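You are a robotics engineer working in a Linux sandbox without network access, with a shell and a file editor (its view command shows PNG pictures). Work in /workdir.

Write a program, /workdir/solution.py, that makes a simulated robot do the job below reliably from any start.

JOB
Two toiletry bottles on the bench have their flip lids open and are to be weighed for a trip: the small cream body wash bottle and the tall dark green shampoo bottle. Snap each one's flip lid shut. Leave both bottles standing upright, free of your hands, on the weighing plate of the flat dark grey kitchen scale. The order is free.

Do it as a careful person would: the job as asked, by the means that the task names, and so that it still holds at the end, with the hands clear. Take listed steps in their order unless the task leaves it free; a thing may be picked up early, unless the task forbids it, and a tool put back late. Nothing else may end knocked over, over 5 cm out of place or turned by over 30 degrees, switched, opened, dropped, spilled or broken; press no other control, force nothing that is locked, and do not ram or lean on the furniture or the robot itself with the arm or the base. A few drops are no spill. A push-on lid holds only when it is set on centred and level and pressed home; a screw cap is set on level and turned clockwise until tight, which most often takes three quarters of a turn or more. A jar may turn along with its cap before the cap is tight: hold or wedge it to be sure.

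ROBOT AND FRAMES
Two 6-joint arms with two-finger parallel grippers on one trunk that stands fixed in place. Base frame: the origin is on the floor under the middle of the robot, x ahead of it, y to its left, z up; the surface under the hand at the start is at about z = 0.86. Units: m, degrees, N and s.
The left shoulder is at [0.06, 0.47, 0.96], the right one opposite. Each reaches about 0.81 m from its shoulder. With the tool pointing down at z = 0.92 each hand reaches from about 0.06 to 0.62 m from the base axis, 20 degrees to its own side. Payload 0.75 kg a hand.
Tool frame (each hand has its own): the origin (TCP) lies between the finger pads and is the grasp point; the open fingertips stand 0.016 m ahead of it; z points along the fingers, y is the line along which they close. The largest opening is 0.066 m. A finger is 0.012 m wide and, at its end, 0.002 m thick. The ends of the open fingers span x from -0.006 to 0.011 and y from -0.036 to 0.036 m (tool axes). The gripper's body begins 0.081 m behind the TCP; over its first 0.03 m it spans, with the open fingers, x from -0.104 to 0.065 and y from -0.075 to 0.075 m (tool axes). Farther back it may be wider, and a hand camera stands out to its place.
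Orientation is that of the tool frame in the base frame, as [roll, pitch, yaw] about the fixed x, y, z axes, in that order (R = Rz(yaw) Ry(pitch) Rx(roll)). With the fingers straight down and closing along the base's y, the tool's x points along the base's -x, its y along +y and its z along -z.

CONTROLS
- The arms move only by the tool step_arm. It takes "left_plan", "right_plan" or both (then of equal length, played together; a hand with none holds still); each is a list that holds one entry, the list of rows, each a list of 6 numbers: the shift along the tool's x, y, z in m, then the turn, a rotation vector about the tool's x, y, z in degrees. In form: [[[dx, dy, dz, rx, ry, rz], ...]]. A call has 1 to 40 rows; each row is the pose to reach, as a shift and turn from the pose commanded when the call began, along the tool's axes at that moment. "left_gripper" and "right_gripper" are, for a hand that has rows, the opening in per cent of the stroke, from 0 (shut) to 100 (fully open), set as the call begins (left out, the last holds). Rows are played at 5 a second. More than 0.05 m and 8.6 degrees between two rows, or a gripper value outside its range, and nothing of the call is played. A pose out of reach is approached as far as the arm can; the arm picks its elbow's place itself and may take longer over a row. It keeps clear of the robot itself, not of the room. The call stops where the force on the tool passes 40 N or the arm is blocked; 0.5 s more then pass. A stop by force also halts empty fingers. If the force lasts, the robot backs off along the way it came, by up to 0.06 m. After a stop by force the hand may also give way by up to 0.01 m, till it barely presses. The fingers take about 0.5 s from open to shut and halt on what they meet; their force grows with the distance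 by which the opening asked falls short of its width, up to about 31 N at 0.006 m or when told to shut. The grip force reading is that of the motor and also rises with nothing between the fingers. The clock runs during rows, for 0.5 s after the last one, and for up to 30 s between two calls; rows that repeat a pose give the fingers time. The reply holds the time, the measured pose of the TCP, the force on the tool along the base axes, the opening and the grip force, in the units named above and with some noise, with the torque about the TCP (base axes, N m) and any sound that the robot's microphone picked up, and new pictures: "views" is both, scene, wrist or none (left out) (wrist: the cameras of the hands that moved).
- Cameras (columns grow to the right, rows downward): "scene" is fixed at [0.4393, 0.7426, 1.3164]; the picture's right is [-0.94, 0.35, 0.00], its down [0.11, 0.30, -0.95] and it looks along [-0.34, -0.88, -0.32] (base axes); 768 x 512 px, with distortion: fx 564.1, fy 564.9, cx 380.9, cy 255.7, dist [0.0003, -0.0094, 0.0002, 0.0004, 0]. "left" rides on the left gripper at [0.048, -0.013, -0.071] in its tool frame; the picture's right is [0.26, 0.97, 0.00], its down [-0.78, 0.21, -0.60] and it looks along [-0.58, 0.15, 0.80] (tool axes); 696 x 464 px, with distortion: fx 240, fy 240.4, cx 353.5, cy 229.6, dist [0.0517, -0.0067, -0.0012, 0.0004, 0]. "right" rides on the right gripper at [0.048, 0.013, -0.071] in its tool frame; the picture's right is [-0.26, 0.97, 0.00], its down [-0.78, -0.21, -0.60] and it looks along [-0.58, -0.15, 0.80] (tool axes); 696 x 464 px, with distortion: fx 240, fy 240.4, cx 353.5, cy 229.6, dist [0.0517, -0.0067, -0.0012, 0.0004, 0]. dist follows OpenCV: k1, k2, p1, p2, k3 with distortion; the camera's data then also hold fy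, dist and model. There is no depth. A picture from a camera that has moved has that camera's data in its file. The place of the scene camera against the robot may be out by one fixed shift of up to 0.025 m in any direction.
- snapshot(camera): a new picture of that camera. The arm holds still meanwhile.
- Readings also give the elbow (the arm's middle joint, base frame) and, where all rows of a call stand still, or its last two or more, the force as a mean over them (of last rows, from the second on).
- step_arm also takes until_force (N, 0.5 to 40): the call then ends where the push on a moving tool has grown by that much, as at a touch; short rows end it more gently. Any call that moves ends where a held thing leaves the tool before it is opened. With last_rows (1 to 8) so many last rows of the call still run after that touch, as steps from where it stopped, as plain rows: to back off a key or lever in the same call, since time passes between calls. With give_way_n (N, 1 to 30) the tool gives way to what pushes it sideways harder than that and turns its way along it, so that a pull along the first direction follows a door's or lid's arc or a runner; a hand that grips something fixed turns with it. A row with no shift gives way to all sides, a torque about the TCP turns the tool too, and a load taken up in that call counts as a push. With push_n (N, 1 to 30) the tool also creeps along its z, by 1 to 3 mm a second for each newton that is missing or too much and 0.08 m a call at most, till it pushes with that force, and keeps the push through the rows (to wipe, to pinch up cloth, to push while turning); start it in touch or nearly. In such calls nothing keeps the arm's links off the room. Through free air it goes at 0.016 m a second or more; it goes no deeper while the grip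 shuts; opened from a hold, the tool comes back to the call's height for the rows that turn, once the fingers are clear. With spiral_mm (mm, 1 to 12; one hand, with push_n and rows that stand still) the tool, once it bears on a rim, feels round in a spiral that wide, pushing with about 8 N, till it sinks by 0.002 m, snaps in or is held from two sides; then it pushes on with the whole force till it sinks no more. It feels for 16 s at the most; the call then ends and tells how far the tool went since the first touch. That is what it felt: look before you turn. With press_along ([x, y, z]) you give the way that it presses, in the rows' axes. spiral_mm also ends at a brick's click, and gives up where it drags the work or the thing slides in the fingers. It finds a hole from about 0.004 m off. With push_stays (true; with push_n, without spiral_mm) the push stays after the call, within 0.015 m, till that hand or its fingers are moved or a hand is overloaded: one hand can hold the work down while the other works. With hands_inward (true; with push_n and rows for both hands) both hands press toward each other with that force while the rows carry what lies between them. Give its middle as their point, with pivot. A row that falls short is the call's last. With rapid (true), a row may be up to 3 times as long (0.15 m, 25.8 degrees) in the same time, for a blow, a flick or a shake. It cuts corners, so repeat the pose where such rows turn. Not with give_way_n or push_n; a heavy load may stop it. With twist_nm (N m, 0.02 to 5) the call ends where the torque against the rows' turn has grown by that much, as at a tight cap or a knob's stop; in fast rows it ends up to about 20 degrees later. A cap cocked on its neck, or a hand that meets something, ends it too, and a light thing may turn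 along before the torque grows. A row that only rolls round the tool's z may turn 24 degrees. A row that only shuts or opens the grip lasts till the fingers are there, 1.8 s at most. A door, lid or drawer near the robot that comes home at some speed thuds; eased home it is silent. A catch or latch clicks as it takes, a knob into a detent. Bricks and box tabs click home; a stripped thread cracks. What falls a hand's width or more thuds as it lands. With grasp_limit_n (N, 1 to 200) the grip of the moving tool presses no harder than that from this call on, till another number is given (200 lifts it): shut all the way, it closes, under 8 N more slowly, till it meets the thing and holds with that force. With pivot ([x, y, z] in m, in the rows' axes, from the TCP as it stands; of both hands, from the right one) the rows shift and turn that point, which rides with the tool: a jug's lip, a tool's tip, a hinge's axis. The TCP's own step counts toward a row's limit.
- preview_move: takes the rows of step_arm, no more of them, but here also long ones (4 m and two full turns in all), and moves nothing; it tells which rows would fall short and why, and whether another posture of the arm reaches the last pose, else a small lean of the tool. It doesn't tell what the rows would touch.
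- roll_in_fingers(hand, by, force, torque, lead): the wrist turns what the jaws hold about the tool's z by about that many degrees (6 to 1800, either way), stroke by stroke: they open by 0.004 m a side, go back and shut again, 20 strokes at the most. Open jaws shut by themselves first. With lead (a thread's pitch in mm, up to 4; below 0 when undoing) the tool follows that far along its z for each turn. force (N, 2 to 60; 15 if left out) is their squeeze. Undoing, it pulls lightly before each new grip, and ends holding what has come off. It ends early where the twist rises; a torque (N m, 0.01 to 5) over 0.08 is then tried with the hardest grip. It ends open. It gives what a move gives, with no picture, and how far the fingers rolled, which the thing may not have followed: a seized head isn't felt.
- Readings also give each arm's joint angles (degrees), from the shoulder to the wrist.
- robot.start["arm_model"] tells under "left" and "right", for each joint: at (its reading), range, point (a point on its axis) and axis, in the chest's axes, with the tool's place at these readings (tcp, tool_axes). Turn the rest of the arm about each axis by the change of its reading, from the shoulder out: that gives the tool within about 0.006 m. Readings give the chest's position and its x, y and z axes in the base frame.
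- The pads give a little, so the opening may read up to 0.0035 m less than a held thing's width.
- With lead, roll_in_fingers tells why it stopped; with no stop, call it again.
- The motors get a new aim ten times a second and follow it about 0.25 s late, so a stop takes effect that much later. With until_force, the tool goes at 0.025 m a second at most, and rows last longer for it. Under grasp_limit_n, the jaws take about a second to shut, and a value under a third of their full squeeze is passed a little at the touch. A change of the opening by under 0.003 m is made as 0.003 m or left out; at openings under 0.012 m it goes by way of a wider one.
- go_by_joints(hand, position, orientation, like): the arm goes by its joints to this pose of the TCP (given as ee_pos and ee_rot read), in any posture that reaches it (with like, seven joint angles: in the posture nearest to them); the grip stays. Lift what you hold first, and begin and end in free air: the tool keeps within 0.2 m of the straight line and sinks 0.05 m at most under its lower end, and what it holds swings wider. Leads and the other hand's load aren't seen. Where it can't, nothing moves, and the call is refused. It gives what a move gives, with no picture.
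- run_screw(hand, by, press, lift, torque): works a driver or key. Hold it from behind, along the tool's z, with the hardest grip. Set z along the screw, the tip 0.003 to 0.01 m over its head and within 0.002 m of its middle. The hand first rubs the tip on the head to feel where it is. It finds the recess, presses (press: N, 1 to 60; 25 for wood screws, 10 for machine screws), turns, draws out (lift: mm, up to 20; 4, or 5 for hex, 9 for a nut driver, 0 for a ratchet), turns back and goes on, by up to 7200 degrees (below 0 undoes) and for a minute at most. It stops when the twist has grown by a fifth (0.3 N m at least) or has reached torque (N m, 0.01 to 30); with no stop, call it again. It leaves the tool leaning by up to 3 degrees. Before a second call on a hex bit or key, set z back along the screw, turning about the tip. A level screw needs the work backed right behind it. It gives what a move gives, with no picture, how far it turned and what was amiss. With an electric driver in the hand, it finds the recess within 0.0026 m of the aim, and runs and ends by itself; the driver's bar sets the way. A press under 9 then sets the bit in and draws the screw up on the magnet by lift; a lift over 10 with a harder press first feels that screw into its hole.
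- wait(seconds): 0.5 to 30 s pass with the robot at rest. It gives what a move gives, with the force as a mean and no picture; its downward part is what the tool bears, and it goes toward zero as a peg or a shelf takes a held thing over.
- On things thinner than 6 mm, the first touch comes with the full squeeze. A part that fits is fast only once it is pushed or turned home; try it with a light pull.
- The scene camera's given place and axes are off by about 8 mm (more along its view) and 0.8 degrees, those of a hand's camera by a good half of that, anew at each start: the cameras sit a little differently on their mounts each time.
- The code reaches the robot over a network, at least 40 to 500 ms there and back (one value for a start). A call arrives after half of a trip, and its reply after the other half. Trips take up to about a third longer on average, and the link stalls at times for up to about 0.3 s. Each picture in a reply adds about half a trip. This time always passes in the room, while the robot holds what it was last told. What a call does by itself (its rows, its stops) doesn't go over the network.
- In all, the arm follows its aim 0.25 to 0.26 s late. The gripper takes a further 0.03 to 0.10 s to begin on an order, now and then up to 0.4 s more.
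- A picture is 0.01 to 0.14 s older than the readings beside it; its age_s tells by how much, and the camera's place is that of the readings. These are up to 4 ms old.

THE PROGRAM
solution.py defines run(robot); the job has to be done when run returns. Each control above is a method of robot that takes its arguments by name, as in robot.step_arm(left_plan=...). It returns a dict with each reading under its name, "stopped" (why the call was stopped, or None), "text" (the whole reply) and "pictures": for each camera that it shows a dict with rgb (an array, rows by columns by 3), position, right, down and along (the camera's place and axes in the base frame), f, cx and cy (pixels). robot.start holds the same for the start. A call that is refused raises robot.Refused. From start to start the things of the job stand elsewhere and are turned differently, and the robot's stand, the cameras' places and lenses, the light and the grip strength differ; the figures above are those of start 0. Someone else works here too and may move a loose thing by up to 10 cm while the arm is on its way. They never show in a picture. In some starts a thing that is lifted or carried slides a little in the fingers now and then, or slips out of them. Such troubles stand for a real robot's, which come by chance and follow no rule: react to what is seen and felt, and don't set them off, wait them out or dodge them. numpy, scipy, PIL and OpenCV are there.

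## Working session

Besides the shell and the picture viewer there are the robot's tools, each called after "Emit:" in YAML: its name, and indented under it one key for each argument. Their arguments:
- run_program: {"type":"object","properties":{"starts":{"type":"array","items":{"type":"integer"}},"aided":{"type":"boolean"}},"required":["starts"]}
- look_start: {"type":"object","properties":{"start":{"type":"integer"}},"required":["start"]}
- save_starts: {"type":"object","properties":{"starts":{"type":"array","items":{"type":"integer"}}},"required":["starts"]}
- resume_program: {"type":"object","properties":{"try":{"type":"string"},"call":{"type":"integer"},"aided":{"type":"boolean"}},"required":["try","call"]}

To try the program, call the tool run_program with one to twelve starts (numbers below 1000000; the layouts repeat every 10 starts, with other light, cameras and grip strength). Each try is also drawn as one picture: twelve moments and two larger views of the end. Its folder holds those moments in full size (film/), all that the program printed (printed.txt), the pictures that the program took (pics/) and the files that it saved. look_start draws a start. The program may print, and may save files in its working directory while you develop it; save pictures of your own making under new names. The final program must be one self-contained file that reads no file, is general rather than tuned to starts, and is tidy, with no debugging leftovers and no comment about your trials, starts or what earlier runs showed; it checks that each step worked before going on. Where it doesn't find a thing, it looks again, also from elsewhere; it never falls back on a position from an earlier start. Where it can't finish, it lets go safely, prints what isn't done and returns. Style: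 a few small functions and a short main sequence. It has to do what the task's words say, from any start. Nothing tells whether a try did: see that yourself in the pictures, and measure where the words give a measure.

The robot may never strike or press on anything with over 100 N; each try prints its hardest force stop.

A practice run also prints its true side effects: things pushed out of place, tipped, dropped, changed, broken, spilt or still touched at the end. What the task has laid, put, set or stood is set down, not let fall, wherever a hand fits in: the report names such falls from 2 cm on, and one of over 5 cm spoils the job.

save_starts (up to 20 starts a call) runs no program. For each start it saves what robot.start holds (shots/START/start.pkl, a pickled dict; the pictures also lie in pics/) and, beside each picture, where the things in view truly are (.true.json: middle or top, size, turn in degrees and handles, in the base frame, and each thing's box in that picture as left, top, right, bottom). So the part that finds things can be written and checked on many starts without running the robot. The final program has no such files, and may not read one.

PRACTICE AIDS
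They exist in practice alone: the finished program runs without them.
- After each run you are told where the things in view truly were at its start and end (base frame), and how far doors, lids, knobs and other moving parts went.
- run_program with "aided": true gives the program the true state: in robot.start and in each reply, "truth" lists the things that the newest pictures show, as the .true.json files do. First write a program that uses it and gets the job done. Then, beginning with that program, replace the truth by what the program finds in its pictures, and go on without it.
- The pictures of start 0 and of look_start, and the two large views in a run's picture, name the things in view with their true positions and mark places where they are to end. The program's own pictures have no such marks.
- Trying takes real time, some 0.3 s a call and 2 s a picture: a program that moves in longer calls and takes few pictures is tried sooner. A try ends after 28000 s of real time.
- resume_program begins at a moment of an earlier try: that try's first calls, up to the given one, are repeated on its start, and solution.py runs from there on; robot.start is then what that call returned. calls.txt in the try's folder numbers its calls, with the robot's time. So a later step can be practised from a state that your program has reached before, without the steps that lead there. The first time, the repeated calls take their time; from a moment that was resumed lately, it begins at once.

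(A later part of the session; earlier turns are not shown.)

View /workdir/dev/sc0.png

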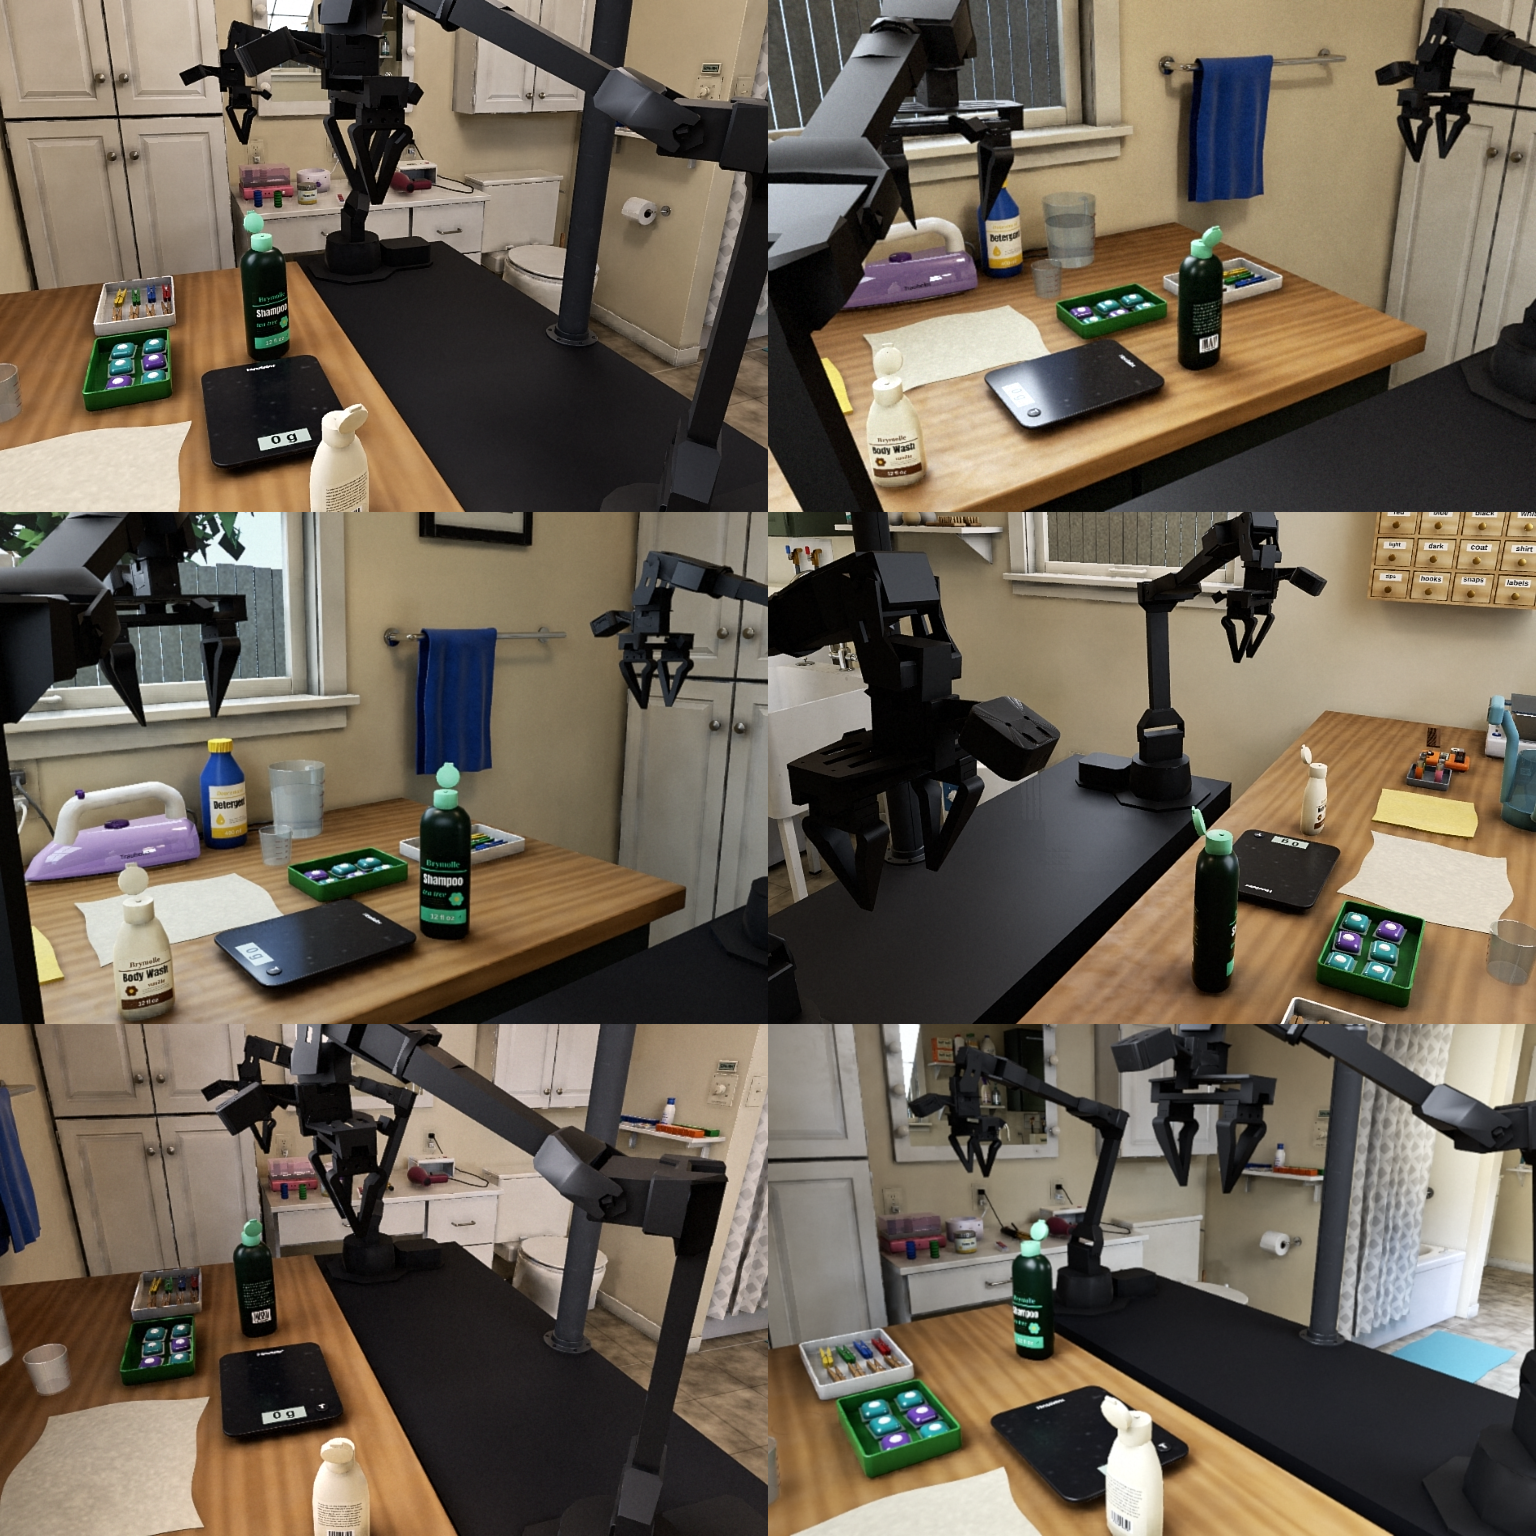

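View /workdir/dev/sc1.png

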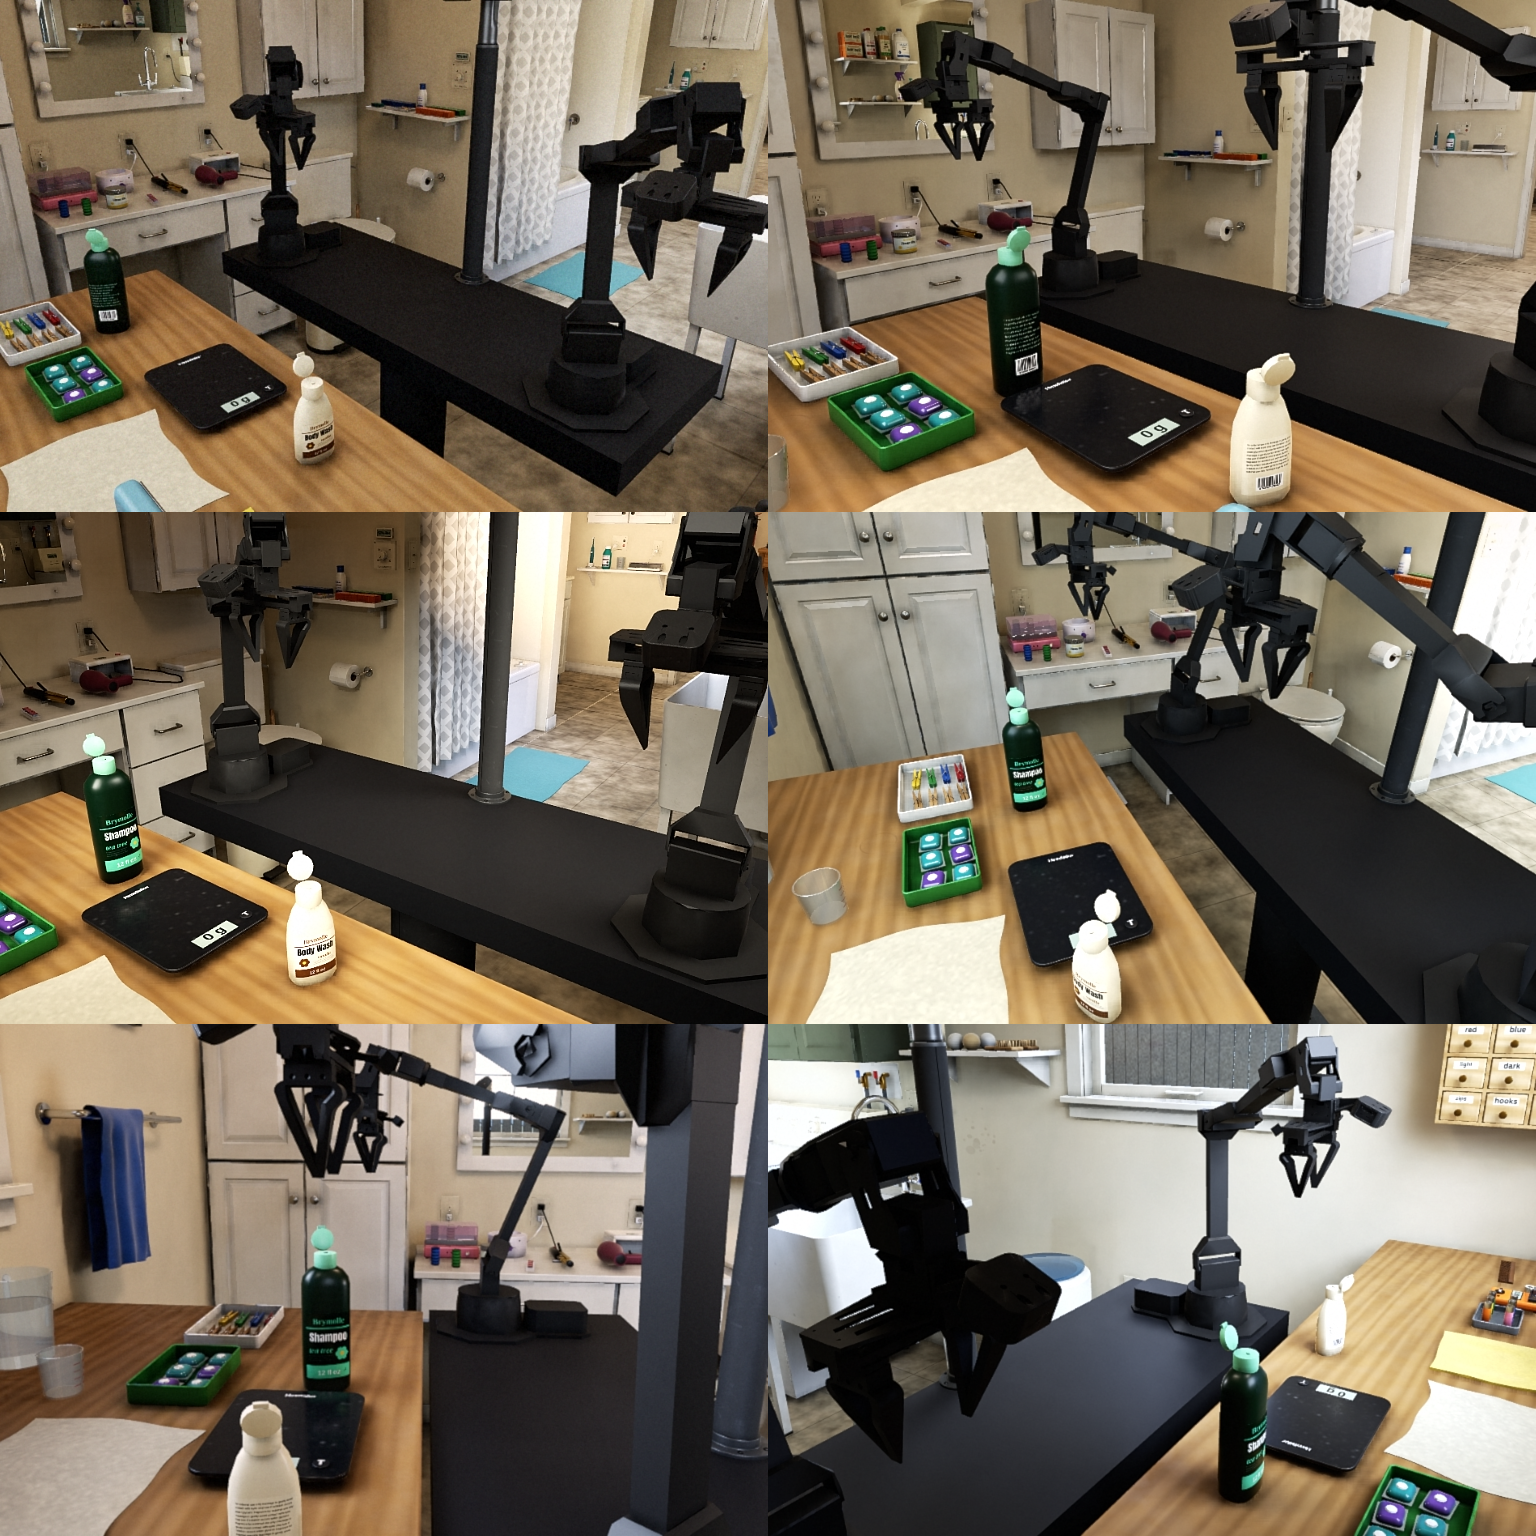

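```bash
cd /workdir; python3 -c "
import cv2,numpy as np, json
ims=[cv2.resize(cv2.imread(f'shots/{i}/pics/000_{c}.png'),None,fx=.7,fy=.7) for i,c in [(1,'left'),(2,'left'),(3,'left'),(5,'left'),(6,'left'),(6,'right'),(7,'left'),(8,'right'),(9,'left')]]
cv2.imwrite('dev/w.png',np.vstack([np.hstack(ims[j:j+3]) for j in range(0,9,3)]))
rows=[]
for name in ('body wash bottle flip lid','shampoo bottle flip lid'):
  r=[]
  for i in (0,1,2,3,5,7,8,10,11,13,14,17):
    im=cv2.imread(f'shots/{i}/pics/000_scene.png')
    for t in json.load(open(f'shots/{i}/pics/000_scene.true.json'))['things']:
        if t['name']==name:
            b=t.get('box',[100,100,100,100]); c=((b[0]+b[2])/2,(b[1]+b[3])/2+15)
            r.append(cv2.resize(cv2.getRectSubPix(im,(80,80),c),(240,240),interpolation=cv2.INTER_CUBIC))
  r+=[r[0]*0]*(12-len(r))
  rows+=[np.hstack(r[:6]),np.hstack(r[6:])]
cv2.imwrite('dev/z.png',np.vstack(rows))
"
```

```text
(no output)
```

View /workdir/dev/w.png

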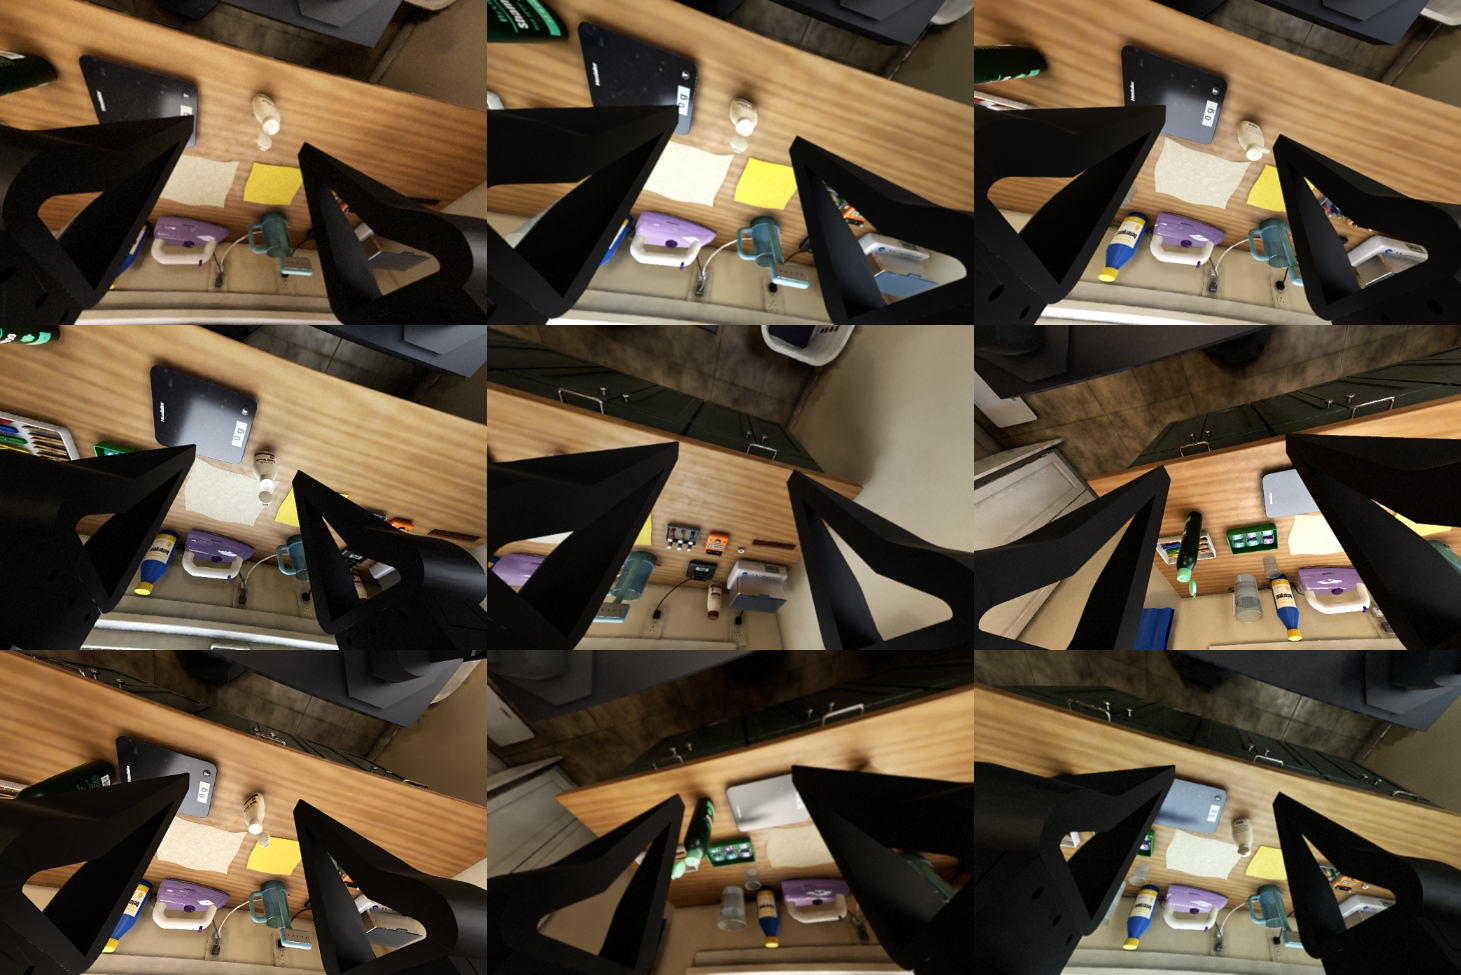

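View /workdir/dev/z.png

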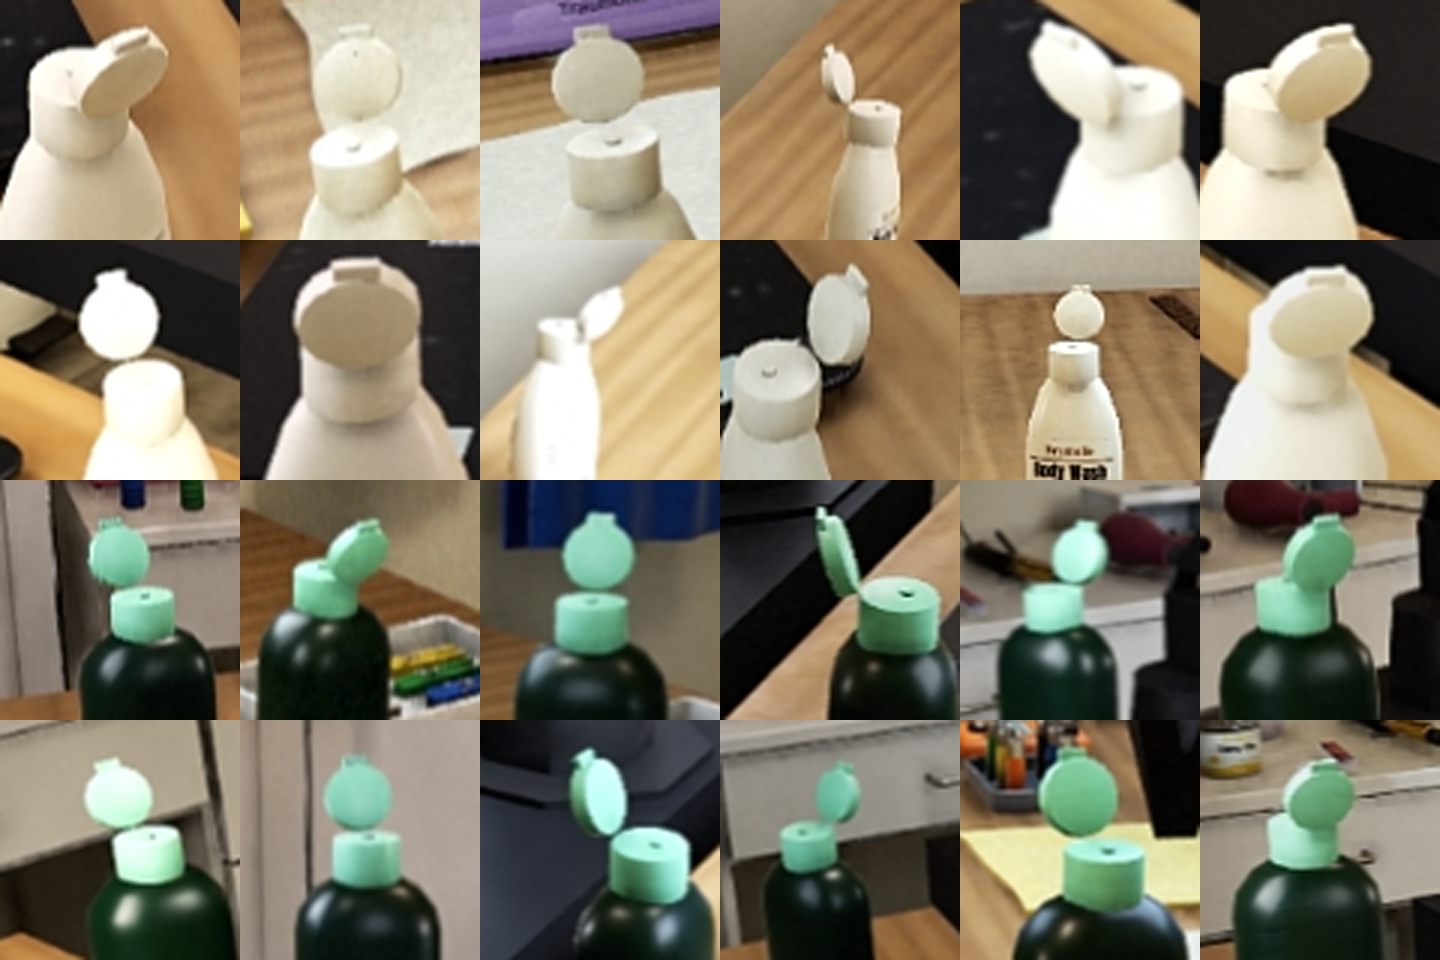

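```bash
cd /workdir; cat > dev/base.py <<'E'
import numpy as np, cv2, pickle
from scipy.spatial.transform import Rotation as Rot
SH={'left':np.array([0.06,0.47,0.96]),'right':np.array([0.06,-0.47,0.96])}
def toolR(az,pitch,roll=0):
    """fingers point along azimuth az, pitch degrees below level"""
    return (Rot.from_euler('z',az,degrees=True)*Rot.from_euler('y',90+pitch,degrees=True)*Rot.from_euler('z',roll,degrees=True)).as_matrix()
def azim(side,p):
    d=np.asarray(p)[:2]-SH[side][:2]; return np.degrees(np.arctan2(d[1],d[0]))
class Arm:
    def __init__(s,robot,side,log):
        s.robot,s.side,s.log=robot,side,log; s.r=robot.start
    @property
    def p(s): return np.array(s.r[s.side+'_ee_pos'])
    @property
    def R(s): return Rot.from_euler('xyz',s.r[s.side+'_ee_rot'],degrees=True).as_matrix()
    @property
    def f(s): return np.array(s.r[s.side+'_ft_force'])
    def move(s,p,R=None,step=0.03,turn=7,grip=None,hold=0,tag='',**kw):
        R=s.R if R is None else R
        d=s.R.T@(np.asarray(p)-s.p); w=Rot.from_matrix(s.R.T@R).as_rotvec(degrees=True)
        n=int(max(1,np.ceil(np.linalg.norm(d)/step),np.ceil(np.linalg.norm(w)/turn)))
        rows=[list(map(float,np.r_[d,w]*k/n)) for k in range(1,n+1)]
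        rows+=[rows[-1]]*hold
        a={s.side+'_plan':[rows]}
        if grip is not None: a[s.side+'_gripper']=grip
        s.r=s.robot.step_arm(**a,**kw)
        s.log.append((tag,s.side,s.r))
        e=s.p-p; ew=Rot.from_matrix(s.R@R.T).as_rotvec(degrees=True)
        print(tag,s.side,'t',s.r['clock'],'p',s.p,'err',np.round(e*1000,1),np.round(ew,1),'F',s.f,'w',s.r[s.side+'_width'],'j',s.r[s.side+'_joint angles'],s.r['stopped'])
        return s.r
def truth(r,name):
    T=r['truth']
    if isinstance(T,dict): T=T.get('things',T)
    for t in T:
        if t['name']==name: return t
E
cat > dev/e1.py <<'E'
def run(robot):
    log=[]
    print(type(robot.start['truth']), str(robot.start['truth'])[:600])
    print([a for a in dir(robot) if not a.startswith('_')])
    L,Rr=Arm(robot,'left',log),Arm(robot,'right',log)
    for arm,name in ((L,'body wash bottle'),(Rr,'shampoo bottle')):
        t=truth(robot.start,name); cap=np.array(t['centre']); cap[2]=t['foot_top_z'][1]
        az=azim(arm.side,cap)
        for pitch,dist,up in ((80,0.05,0.12),(60,0.10,0.05),(45,0.10,0.03),(45,0.05,0.02),(30,0.07,0.02)):
            R=toolR(az,pitch); p=cap-R[:,2]*dist+[0,0,up]
            arm.move(p,R,tag='a'); arm.move(p,R,tag='b'); r=arm.move(p,R,tag='c',views='wrist')
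        print(r['text']); print(str(r['truth'])[:1500])
        arm.move(arm.p+[0,0,0.15],toolR(az,70),views='both')
    pickle.dump(log,open('log.pkl','wb'))
E
cat dev/base.py dev/e1.py > solution.py
```

```text
(no output)
```

Emit:
run_program:
  starts: [0]
  aided: true

```text
start 0: the program ran to its end; ended at 36 s after 32 calls; force stops 0; side effects: none; picture: runs/002_start0/film.png
truly, at the start (base frame, m): body wash bottle flip lid middle [0.314, 0.333, 1.002], turned to 110.0 degrees (shut 0.0, open 150.0); body wash bottle middle [0.32, 0.31, 0.923], turned 15.0 degrees; kitchen scale pan top [0.35, 0.072, 0.878], turned 180.0 degrees; shampoo bottle flip lid middle [0.334, -0.097, 1.072], turned to 110.0 degrees (shut 0.0, open 150.0); shampoo bottle middle [0.327, -0.074, 0.958], turned -162.0 degrees; kitchen scale tare button middle [0.295, 0.176, 0.879], slid to -0.0 (shut 0.0, open 0.002); clothespin jaw middle [0.475, -0.368, 0.869], turned to -0.0 degrees (shut 0.0, open 14.0); clothespin middle [0.483, -0.371, 0.869], turned -89.0 degrees; kitchen scale middle [0.35, 0.09, 0.869], turned 180.0 degrees; clothespin jaw middle [0.503, -0.372, 0.869], turned to -0.0 degrees (shut 0.0, open 14.0); clothespin middle [0.511, -0.375, 0.869], turned -88.0 degrees; clothespin jaw middle [0.531, -0.367, 0.869], turned to -0.0 degrees (shut 0.0, open 14.0); clothespin jaw middle [0.475, -0.277, 0.869], turned to -0.0 degrees (shut 0.0, open 14.0); clothespin middle [0.539, -0.37, 0.869], turned -87.0 degrees; clothespin middle [0.483, -0.28, 0.869], turned -86.0 degrees; peg tray middle [0.53, -0.325, 0.872], turned -90.0 degrees
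truly, at the end (base frame, m): body wash bottle flip lid middle [0.314, 0.333, 1.002], turned to 110.0 degrees (shut 0.0, open 150.0); body wash bottle middle [0.32, 0.31, 0.923], turned 15.0 degrees; kitchen scale pan top [0.35, 0.072, 0.878], turned 180.0 degrees; shampoo bottle flip lid middle [0.334, -0.097, 1.072], turned to 110.0 degrees (shut 0.0, open 150.0); shampoo bottle middle [0.327, -0.074, 0.958], turned -162.0 degrees; kitchen scale tare button middle [0.295, 0.176, 0.879], slid to -0.0 (shut 0.0, open 0.002); kitchen scale middle [0.35, 0.09, 0.869], turned 180.0 degrees; yellow washcloth middle [0.543, 0.463, 0.863], its own corners [[0.448, 0.55, 0.863], [0.455, 0.373, 0.863], [0.632, 0.379, 0.864], [0.626, 0.555, 0.863]], 100% lying open
truly, parts that move: body wash bottle flip lid turns from 0 (shut) to 150 (open) degrees: 110 at the start, 110 to 110 on the way, 110 at the end; shampoo bottle flip lid turns from 0 (shut) to 150 (open) degrees: 110 at the start, 110 to 110 on the way, 110 at the end; kitchen scale tare button slides from 0 (shut) to 2 (open) mm: -0 at the start, -0 to -0 on the way, -0 at the end; clothespin jaw turns from 0 (shut) to 14 (open) degrees: -0 at the start, -0 to -0 on the way, -0 at the end; clothespin jaw turns from 0 (shut) to 14 (open) degrees: -0 at the start, -0 to -0 on the way, -0 at the end; clothespin jaw turns from 0 (shut) to 14 (open) degrees: -0 at the start, -0 to -0 on the way, -0 at the end; clothespin jaw turns from 0 (shut) to 14 (open) degrees: -0 at the start, -0 to -0 on the way, -0 at the end; clothespin jaw turns from 0 (shut) to 14 (open) degrees: -0 at the start, -0 to -0 on the way, -0 at the end
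.4 -0. ] F [8.1 7.9 2.1] w 0.066 j [55.9, -21.1, 0.0, 120.8, -0.3, 20.1, -0.1] None
clock: 33.9
left_ee_pos: [0.2663, 0.3429, 1.1932]
left_ee_rot: [179.9, 20.1, 148.5]
left_ft_force: [-1.9, 1.0, -2.8]
left_ft_torque: [-0.12, -0.09, -0.02]
left_width: 0.066
left_gripper_force: 0.0
left_joint angles: [31.8, -29.7, 0.0, 93.9, -0.2, 95.7, 0.2]
left_elbow: [-0.022, 0.5211, 1.2499]
right_ee_pos: [0.2939, -0.1248, 1.1119]
right_ee_rot: [-179.4, 60.3, -123.5]
right_ft_force: [8.1, 7.9, 2.1]
right_ft_torque: [0.08, 0.04, 0.0]
right_width: 0.066
right_gripper_force: 0.0
right_joint angles: [55.9, -21.1, 0.0, 120.8, -0.3, 20.1, -0.1]
right_elbow: [0.0311, -0.5131, 1.2609]
right joints allow a turn about the tool's z of: [170.0, -170.0]
chest position: [0.0001, -0.0001, 0.9599]
chest axes: [[1.0, 0.0, 0.0], [0.0, 1.0, 0.0], [0.0, 0.0, 1.0]]
[{'name': 'body wash bottle flip lid', 'centre': [0.314, 0.333, 1.002], 'handles': [[0.312, 0.34, 1.017]], 'moves': 'turns', 'axis': [-0.97, -0.25, 0.0], 'pivot': [0.316, 0.325, 0.988], 'now': 110.0, 'shut_open': [0.0, 150.0]}, {'name': 'body wash bottle', 'centre': [0.32, 0.31, 0.923], 'size': [0.06, 0.037, 0.127], 'yaw': 15.0, 'tilt': 0, 'foot_top_z': [0.86, 0.987]}, {'name': 'kitchen scale pan', 'top': [0.35, 0.072, 0.878], 'size': [0.146, 0.14], 'yaw': 180.0}, {'name': 'shampoo bottle flip lid', 'centre': [0.334, -0.097, 1.072], 'handles': [[0.337, -0.104, 1.087]], 'moves': 'turns', 'axis': [0.95, 0.31, 0.0], 'pivot': [0.332, -0.089, 1.058], 'now': 110.0, 'shut_open': [0.0, 150.0]}, {'name': 'shampoo bottle', 'centre': [0.327, -0.074, 0.958], 'size': [0.068, 0.051, 0.197], 'yaw': -162.0, 'tilt': 0, 'foot_top_z': [0.86, 1.057]}, {'name': 'laundry pod', 'centre': [0.498, -0.128, 0.873], 'size': [0.036, 0.03, 0.019], 'yaw': -93.0, 'tilt': 0, 'foot_top_z':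 [0.864, 0.883]}, {'name': 'laundry pod', 'centre': [0.498, -0.075, 0.873], 'size': [0.036, 0.03, 0.019], 'yaw': -84.0, 'tilt': 0, 'foot_top_z': [0.864, 0.883]}, {'name': 'kitchen scale', 'centre': [0.35, 0.09, 0.869], 'size': [0.17, 0.22, 0.018], 'yaw': 180.0, 'tilt': 0, 'foot_top_z': [0.86, 0.878]}, {'name': 'laundry pod', 'centre': [0.498, -0.022, 0.873], 'size': [0.036, 0.03, 0.019], 'yaw': -92.0, 'tilt': 0, 'foot_top_z': [0.864, 0.883]}, {'name': 'clothespin jaw', 'centre': [0.475, -0.277, 0.869], 'handles': [[0.475, -0
 right t 35.8 p [ 0.2884 -0.1291  1.2703] err [-5.5 -4.3  8.4] [ 1.3 -0.7 -0.2] F [ -8.9 -13.1 -18.2] w 0.066 j [56.1, 15.0, 0.0, 27.4, 0.0, 116.2, 0.4] None
```

```bash
cd /workdir; ls runs/002_start0 runs/002_start0/pics | head -40; grep -E '^[abc] |^ (left|right)' runs/002_start0/printed.txt; head -3 runs/002_start0/printed.txt | cut -c1-600; python3 -c "
import cv2,numpy as np,glob
fs=sorted(glob.glob('runs/002_start0/pics/*.png')); print(fs)
fs=[f for f in fs if 'scene' not in f and '000_' not in f][:12]
ims=[cv2.resize(cv2.imread(f),None,fx=.7,fy=.7) for f in fs]
cv2.imwrite('dev/w.png',np.vstack([np.hstack(ims[j:j+3]) for j in range(0,12,3)]))
"
```

```text
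runs/002_start0:
calls.txt
film
film.png
log.pkl
pics
printed.txt
solution.py

runs/002_start0/pics:
000_left.json
000_left.png
000_right.json
000_right.png
000_scene.json
000_scene.png
003_left.json
003_left.png
007_left.json
007_left.png
010_left.json
010_left.png
014_left.json
014_left.png
017_left.json
017_left.png
018_left.json
018_left.png
018_scene.json
018_scene.png
021_right.json
021_right.png
025_right.json
025_right.png
029_right.json
029_right.png
032_right.json
032_right.png
036_right.json
036_right.png
a left t 1.6 p [0.3141 0.3129 1.1545] err [ 1.5 -1.7 -1.7] [0.1 0.7 0.2] F [10.4 -6.3 10.6] w 0.066 j [31.5, -15.2, 0.0, 88.5, 0.3, 97.4, 0.1] None
b left t 2.4 p [0.3134 0.3156 1.1548] err [ 0.8  1.  -1.4] [0.1 0.3 0.1] F [10.3 -5.4 10.1] w 0.066 j [31.3, -15.7, 0.0, 88.9, 0.1, 97.2, -0.2] None
c left t 3.2 p [0.3124 0.3147 1.1554] err [-0.2  0.1 -0.8] [ 0.3  0.1 -0.3] F [ 8.8 -4.2  7.6] w 0.066 j [31.7, -15.9, 0.0, 89.0, -0.2, 97.1, -0.2] None
a left t 4.5 p [0.277  0.3364 1.1269] err [-0.4  0.2  3.3] [-0.3 -0.4  0.2] F [ 7.5 -1.5  7.7] w 0.066 j [31.6, -38.3, 0.0, 115.4, 0.0, 72.4, 0.1] None
b left t 5.3 p [0.2764 0.3371 1.1232] err [-1.   0.9 -0.4] [-0.1 -0.5  0.1] F [ 6.8 -1.1  8.7] w 0.066 j [31.8, -38.6, 0.0, 116.3, -0.3, 71.8, 0.2] None
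c left t 6.2 p [0.2759 0.337  1.1228] err [-1.5  0.8 -0.8] [-0.4 -0.2 -0.4] F [-4.5  0.7 -7.6] w 0.066 j [31.2, -38.6, 0.0, 116.4, 0.6, 71.9, -0.8] None
a left t 7.4 p [0.2612 0.3459 1.089 ] err [ 1.4 -1.2  1.3] [0.5 0.5 0.1] F [ 5.6 -1.4  7.5] w 0.066 j [32.2, -52.2, 0.0, 134.3, -0.8, 53.6, 0.8] None
b left t 8.3 p [0.2597 0.3463 1.0873] err [-0.1 -0.8 -0.4] [-0.2 -0.1  0. ] F [ 3.4 -5.1  7.3] w 0.066 j [32.2, -53.1, 0.0, 135.3, -0.6, 52.6, 0.8] None
c left t 9.1 p [0.2597 0.347  1.0868] err [-0.1 -0.1 -0.9] [-0.3 -0.2  0.1] F [ 3.2 -5.3  3.6] w 0.066 j [31.6, -53.2, 0.0, 135.6, 0.0, 52.4, 0.1] None
a left t 10.2 p [0.2885 0.33   1.0474] err [-1.4  1.5  5. ] [-0.4 -0.5  0. ] F [-1.9 -0.3  6. ] w 0.066 j [31.4, -45.8, 0.0, 140.5, 0.3, 39.7, -0.3] None
b left t 11.0 p [0.2908 0.3294 1.042 ] err [ 0.9  0.9 -0.4] [0.3 0.  0.1] F [-1.2  1.8  6.4] w 0.066 j [31.5, -44.8, 0.0, 140.8, -0.3, 39.2, 0.0] None
c left t 11.8 p [0.29   0.3273 1.0411] err [ 0.1 -1.2 -1.3] [-0.   0.1 -0.5] F [-0.7 -3.4  6.1] w 0.066 j [31.5, -44.7, 0.0, 140.9, 0.7, 38.9, -1.0] None
a left t 13.1 p [0.2697 0.3407 1.0391] err [ 1.3 -1.1 -2.9] [ 0.2  0.6 -0.2] F [ 4.6 -4.2  5.2] w 0.066 j [31.5, -58.4, 0.0, 153.6, 0.4, 25.5, -0.4] None
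b left t 13.9 p [0.2686 0.3423 1.0426] err [0.2 0.5 0.6] [-0.2 -0.3  0.4] F [ 7.4 -5.8  2.5] w 0.066 j [32.3, -59.5, 0.0, 153.7, -2.4, 25.5, 2.7] None
c left t 14.7 p [0.2677 0.3412 1.042 ] err [-0.7 -0.6  0. ] [-0.1 -0.3 -0.1] F [ 7.7 -6.2  1.6] w 0.066 j [32.3, -59.5, 0.0, 153.8, -1.2, 25.5, 1.3] None
 left t 16.6 p [0.2656 0.3431 1.1905] err [-2.1  1.9 -1.5] [-0.2 -0.3  0.1] F [-5.7  2.  -9.5] w 0.066 j [31.8, -30.1, 0.0, 94.8, -0.2, 95.1, 0.2] None
a right t 20.2 p [ 0.3229 -0.1229  1.2086] err [  0.8 -41.7 -17.6] [-1.5  1.2 -6.8] F [ 9.4 12.1  9.8] w 0.066 j [53.1, 27.2, 0.0, 19.2, -0.6, 125.6, 3.4] None
b right t 21.1 p [ 0.3219 -0.1213  1.2072] err [ -0.2 -40.1 -19. ] [-1.8  1.4 -6.5] F [-0.5  0.2 -3.7] w 0.066 j [53.3, 27.8, 0.0, 18.4, -0.6, 126.1, 3.4] None
c right t 22.1 p [ 0.3223 -0.1196  1.2056] err [  0.2 -38.4 -20.6] [-1.8  1.3 -6.2] F [-0.9 -2.3 -8.3] w 0.066 j [53.4, 27.8, 0.0, 18.9, -0.6, 125.6, 3.2] None
a right t 23.6 p [ 0.298  -0.1154  1.1915] err [-1.   0.1 -2.1] [-0.4  0.4 -0.1] F [10.2 13.  12. ] w 0.066 j [56.1, -2.3, 0.0, 72.2, -0.1, 80.8, 0.2] None
b right t 24.4 p [ 0.2977 -0.1158  1.1902] err [-1.3 -0.3 -3.4] [-0.3  0.   0.3] F [ 2.4  2.3 -4.3] w 0.066 j [56.1, -2.7, 0.0, 73.0, -0.1, 80.0, -0.3] None
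c right t 25.2 p [ 0.299  -0.1152  1.1977] err [-0.   0.3  4.1] [ 0.7 -0.6  0.2] F [ -1.7  -1.8 -10.2] w 0.066 j [56.0, -2.8, 0.0, 72.0, 0.0, 80.0, -0.3] None
a right t 26.5 p [ 0.2882 -0.1329  1.1621] err [ 0.7 -0.3  4.4] [ 0.2  0.  -0.1] F [ 6.6 10.6  7.2] w 0.066 j [55.8, -17.3, 0.0, 99.9, 0.2, 52.2, -0.1] None
b right t 27.3 p [ 0.2873 -0.1335  1.1588] err [-0.2 -0.9  1.1] [ 0.2 -0.2 -0.1] F [6.6 8.5 7.8] w 0.066 j [56.1, -17.5, 0.0, 100.7, -0.2, 51.6, 0.2] None
c right t 28.1 p [ 0.2875 -0.1332  1.1584] err [ 0.  -0.6  0.7] [ 0.3 -0.3 -0.1] F [5.7 7.1 9.2] w 0.066 j [56.1, -17.5, 0.0, 100.9, -0.2, 51.3, 0.2] None
a right t 29.2 p [ 0.3031 -0.1059  1.1225] err [-4.1 -2.6 10.1] [ 0.7 -0.6  0.4] F [0.  2.1 7.7] w 0.066 j [56.2, -12.3, 0.0, 103.1, 0.2, 43.3, -0.4] None
b right t 30.0 p [ 0.3072 -0.1021  1.1107] err [-0.   1.2 -1.7] [-0.2 -0.1  0.1] F [-1.1 -1.8  3.4] w 0.066 j [56.1, -10.8, 0.0, 103.4, -0.1, 42.5, -0.1] None
c right t 30.8 p [ 0.3077 -0.1023  1.1103] err [ 0.5  1.  -2.1] [-0.1 -0.  -0.2] F [-2.4 -3.4 -1.1] w 0.066 j [56.1, -10.7, 0.0, 103.4, -0.2, 42.5, 0.2] None
a right t 32.2 p [ 0.2961 -0.1218  1.1036] err [ 3.   2.5 -8.4] [-1.2  0.9 -0. ] F [ 7.  10.8  4.8] w 0.066 j [55.7, -19.6, 0.0, 120.1, 0.6, 21.0, -0.6] None
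b right t 33.1 p [ 0.2936 -0.1245  1.1118] err [ 0.5 -0.2 -0.2] [0.4 0.2 0.1] F [ 7.2 11.5  4.7] w 0.066 j [55.7, -21.0, 0.0, 120.7, 1.3, 20.1, -1.2] None
c right t 33.9 p [ 0.2939 -0.1248  1.1119] err [ 0.8 -0.5 -0.1] [ 0.1 -0.4 -0. ] F [8.1 7.9 2.1] w 0.066 j [55.9, -21.1, 0.0, 120.8, -0.3, 20.1, -0.1] None
 right t 35.8 p [ 0.2884 -0.1291  1.2703] err [-5.5 -4.3  8.4] [ 1.3 -0.7 -0.2] F [ -8.9 -13.1 -18.2] w 0.066 j [56.1, 15.0, 0.0, 27.4, 0.0, 116.2, 0.4] None
<class 'list'> [{'name': 'body wash bottle flip lid', 'centre': [0.314, 0.333, 1.002], 'handles': [[0.312, 0.34, 1.017]], 'moves': 'turns', 'axis': [-0.97, -0.25, 0.0], 'pivot': [0.316, 0.325, 0.988], 'now': 110.0, 'shut_open': [0.0, 150.0]}, {'name': 'body wash bottle', 'centre': [0.32, 0.31, 0.923], 'size': [0.06, 0.037, 0.127], 'yaw': 15.0, 'tilt': 0, 'foot_top_z': [0.86, 0.987]}, {'name': 'kitchen scale pan', 'top': [0.35, 0.072, 0.878], 'size': [0.146, 0.14], 'yaw': 180.0}, {'name': 'shampoo bottle flip lid', 'centre': [0.334, -0.097, 1.072], 'handles': [[0.337, -0.104, 1.087]], 'moves': 
['Refused', 'start']
a left t 1.6 p [0.3141 0.3129 1.1545] err [ 1.5 -1.7 -1.7] [0.1 0.7 0.2] F [10.4 -6.3 10.6] w 0.066 j [31.5, -15.2, 0.0, 88.5, 0.3, 97.4, 0.1] None
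['runs/002_start0/pics/000_left.png', 'runs/002_start0/pics/000_right.png', 'runs/002_start0/pics/000_scene.png', 'runs/002_start0/pics/003_left.png', 'runs/002_start0/pics/007_left.png', 'runs/002_start0/pics/010_left.png', 'runs/002_start0/pics/014_left.png', 'runs/002_start0/pics/017_left.png', 'runs/002_start0/pics/018_left.png', 'runs/002_start0/pics/018_scene.png', 'runs/002_start0/pics/021_right.png', 'runs/002_start0/pics/025_right.png', 'runs/002_start0/pics/029_right.png', 'runs/002_start0/pics/032_right.png', 'runs/002_start0/pics/036_right.png', 'runs/002_start0/pics/037_right.png', 'runs/002_start0/pics/037_scene.png']
```

View /workdir/dev/w.png

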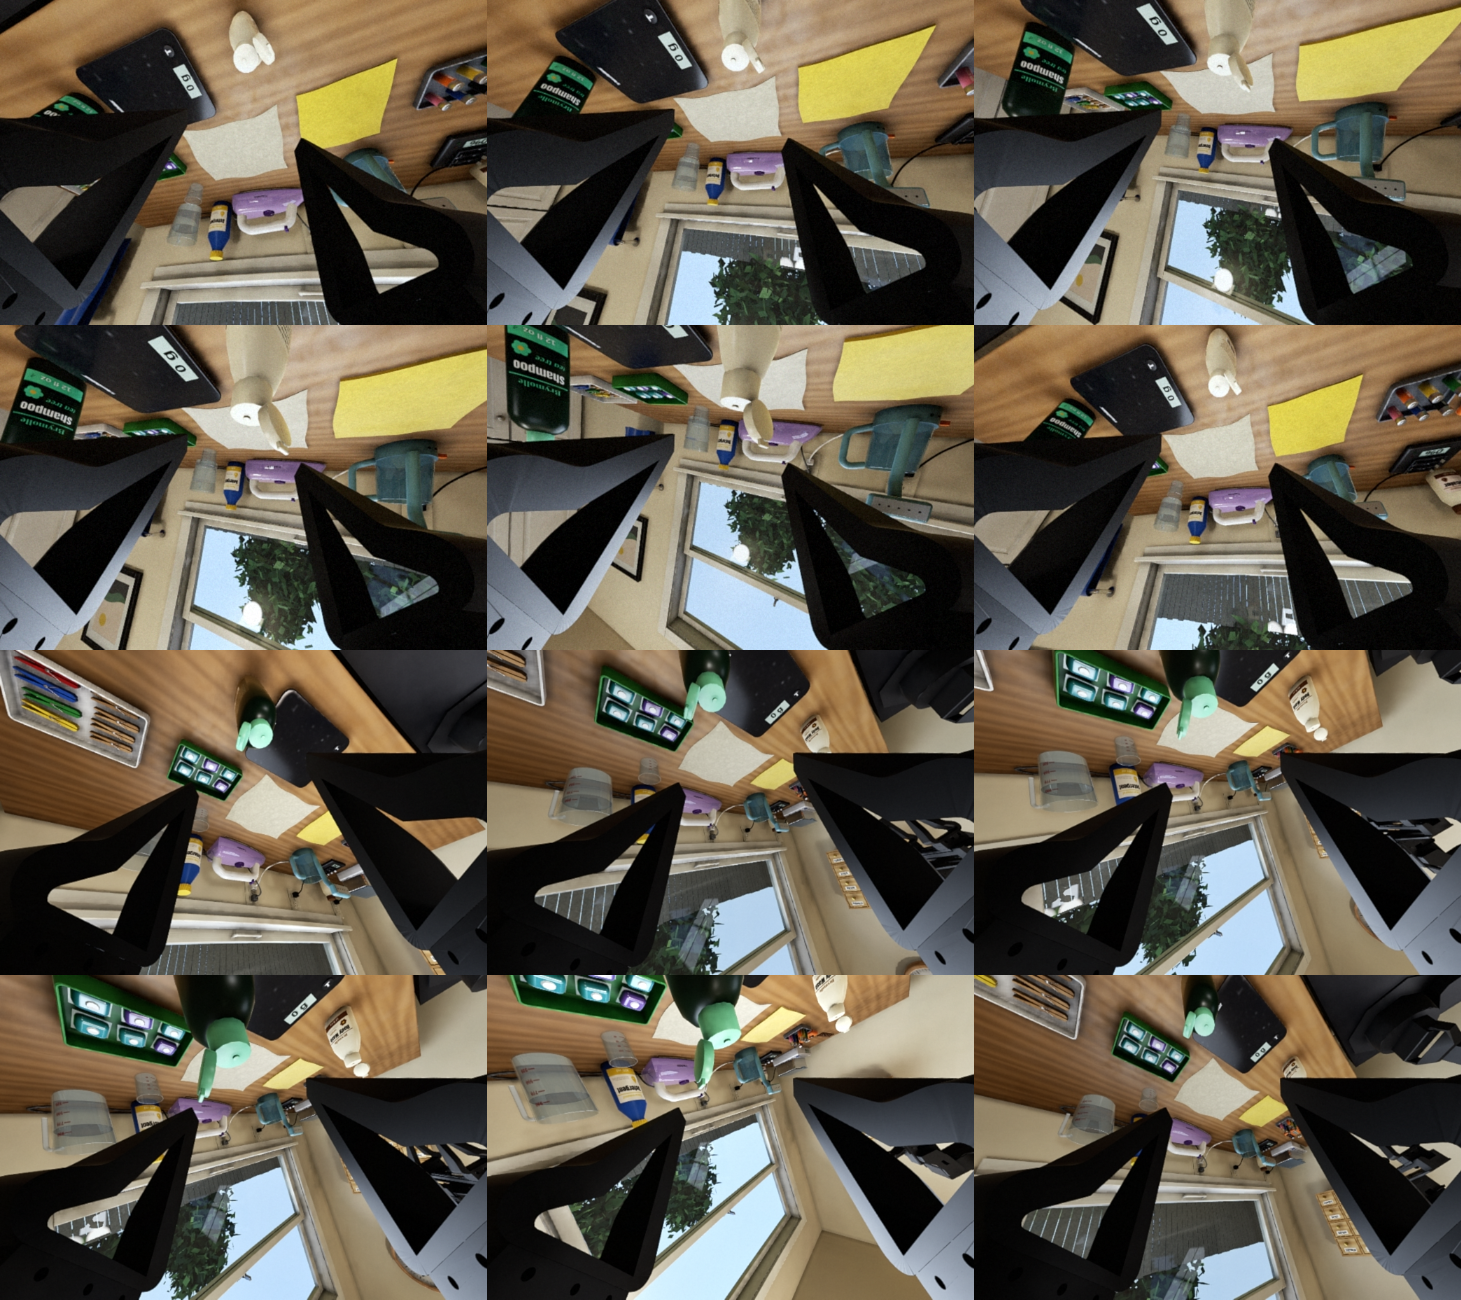

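```bash
cd /workdir; cat > dev/vis.py <<'E'
import numpy as np, cv2, json, pickle
def proj(c,P):
    P=np.asarray(P,float); M=np.array([c['right'],c['down'],c['along']])
    q=(P-np.asarray(c['position']))@M.T
    x,y=q[...,0]/q[...,2],q[...,1]/q[...,2]; k1,k2,p1,p2,k3=c['dist']; r2=x*x+y*y
    s=1+k1*r2+k2*r2*r2+k3*r2**3
    return np.stack([c['f']*(x*s+2*p1*x*y+p2*(r2+2*x*x))+c['cx'],c['fy']*(y*s+p1*(r2+2*y*y)+2*p2*x*y)+c['cy']],-1)
def circ(c,r,n=40,u=(1,0,0),v=(0,1,0)):
    a=np.linspace(0,2*np.pi,n)[:,None]; return np.asarray(c)+r*(np.cos(a)*np.asarray(u)+np.sin(a)*np.asarray(v))
def draw(im,c,P,col=(255,0,255),s=1):
    uv=(proj(c,P)+.5)*s-.5
    if np.abs(uv).max()<1e4: cv2.polylines(im,[np.int32(uv*16)],False,col,1,cv2.LINE_AA,4)
def overlay(c,T):
    im=c['rgb'][...,::-1].copy()
    for t in T:
        if t['name'] in('body wash bottle','shampoo bottle'):
            p=np.array(t['centre']); p[2]=t['foot_top_z'][1]; draw(im,c,circ(p,.014))
        if t['name']=='kitchen scale':
            p=np.array(t['centre']);p[2]=.878
            draw(im,c,p+np.array([[1,1,0],[1,-1,0],[-1,-1,0],[-1,1,0],[1,1,0]])*[.085,.11,0])
    return im
E
cd dev; python3 -c "
from vis import *
log=pickle.load(open('../runs/002_start0/log.pkl','rb'))
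ims=[cv2.resize(overlay(r['pictures'][s],r['truth'])[:300],None,fx=.7,fy=.7) for t,s,r in log if s in r.get('pictures',{})]
cv2.imwrite('w.png',np.vstack([np.hstack(ims[j:j+2]) for j in range(0,10,2)]))
"
```

```text
(no output)
```

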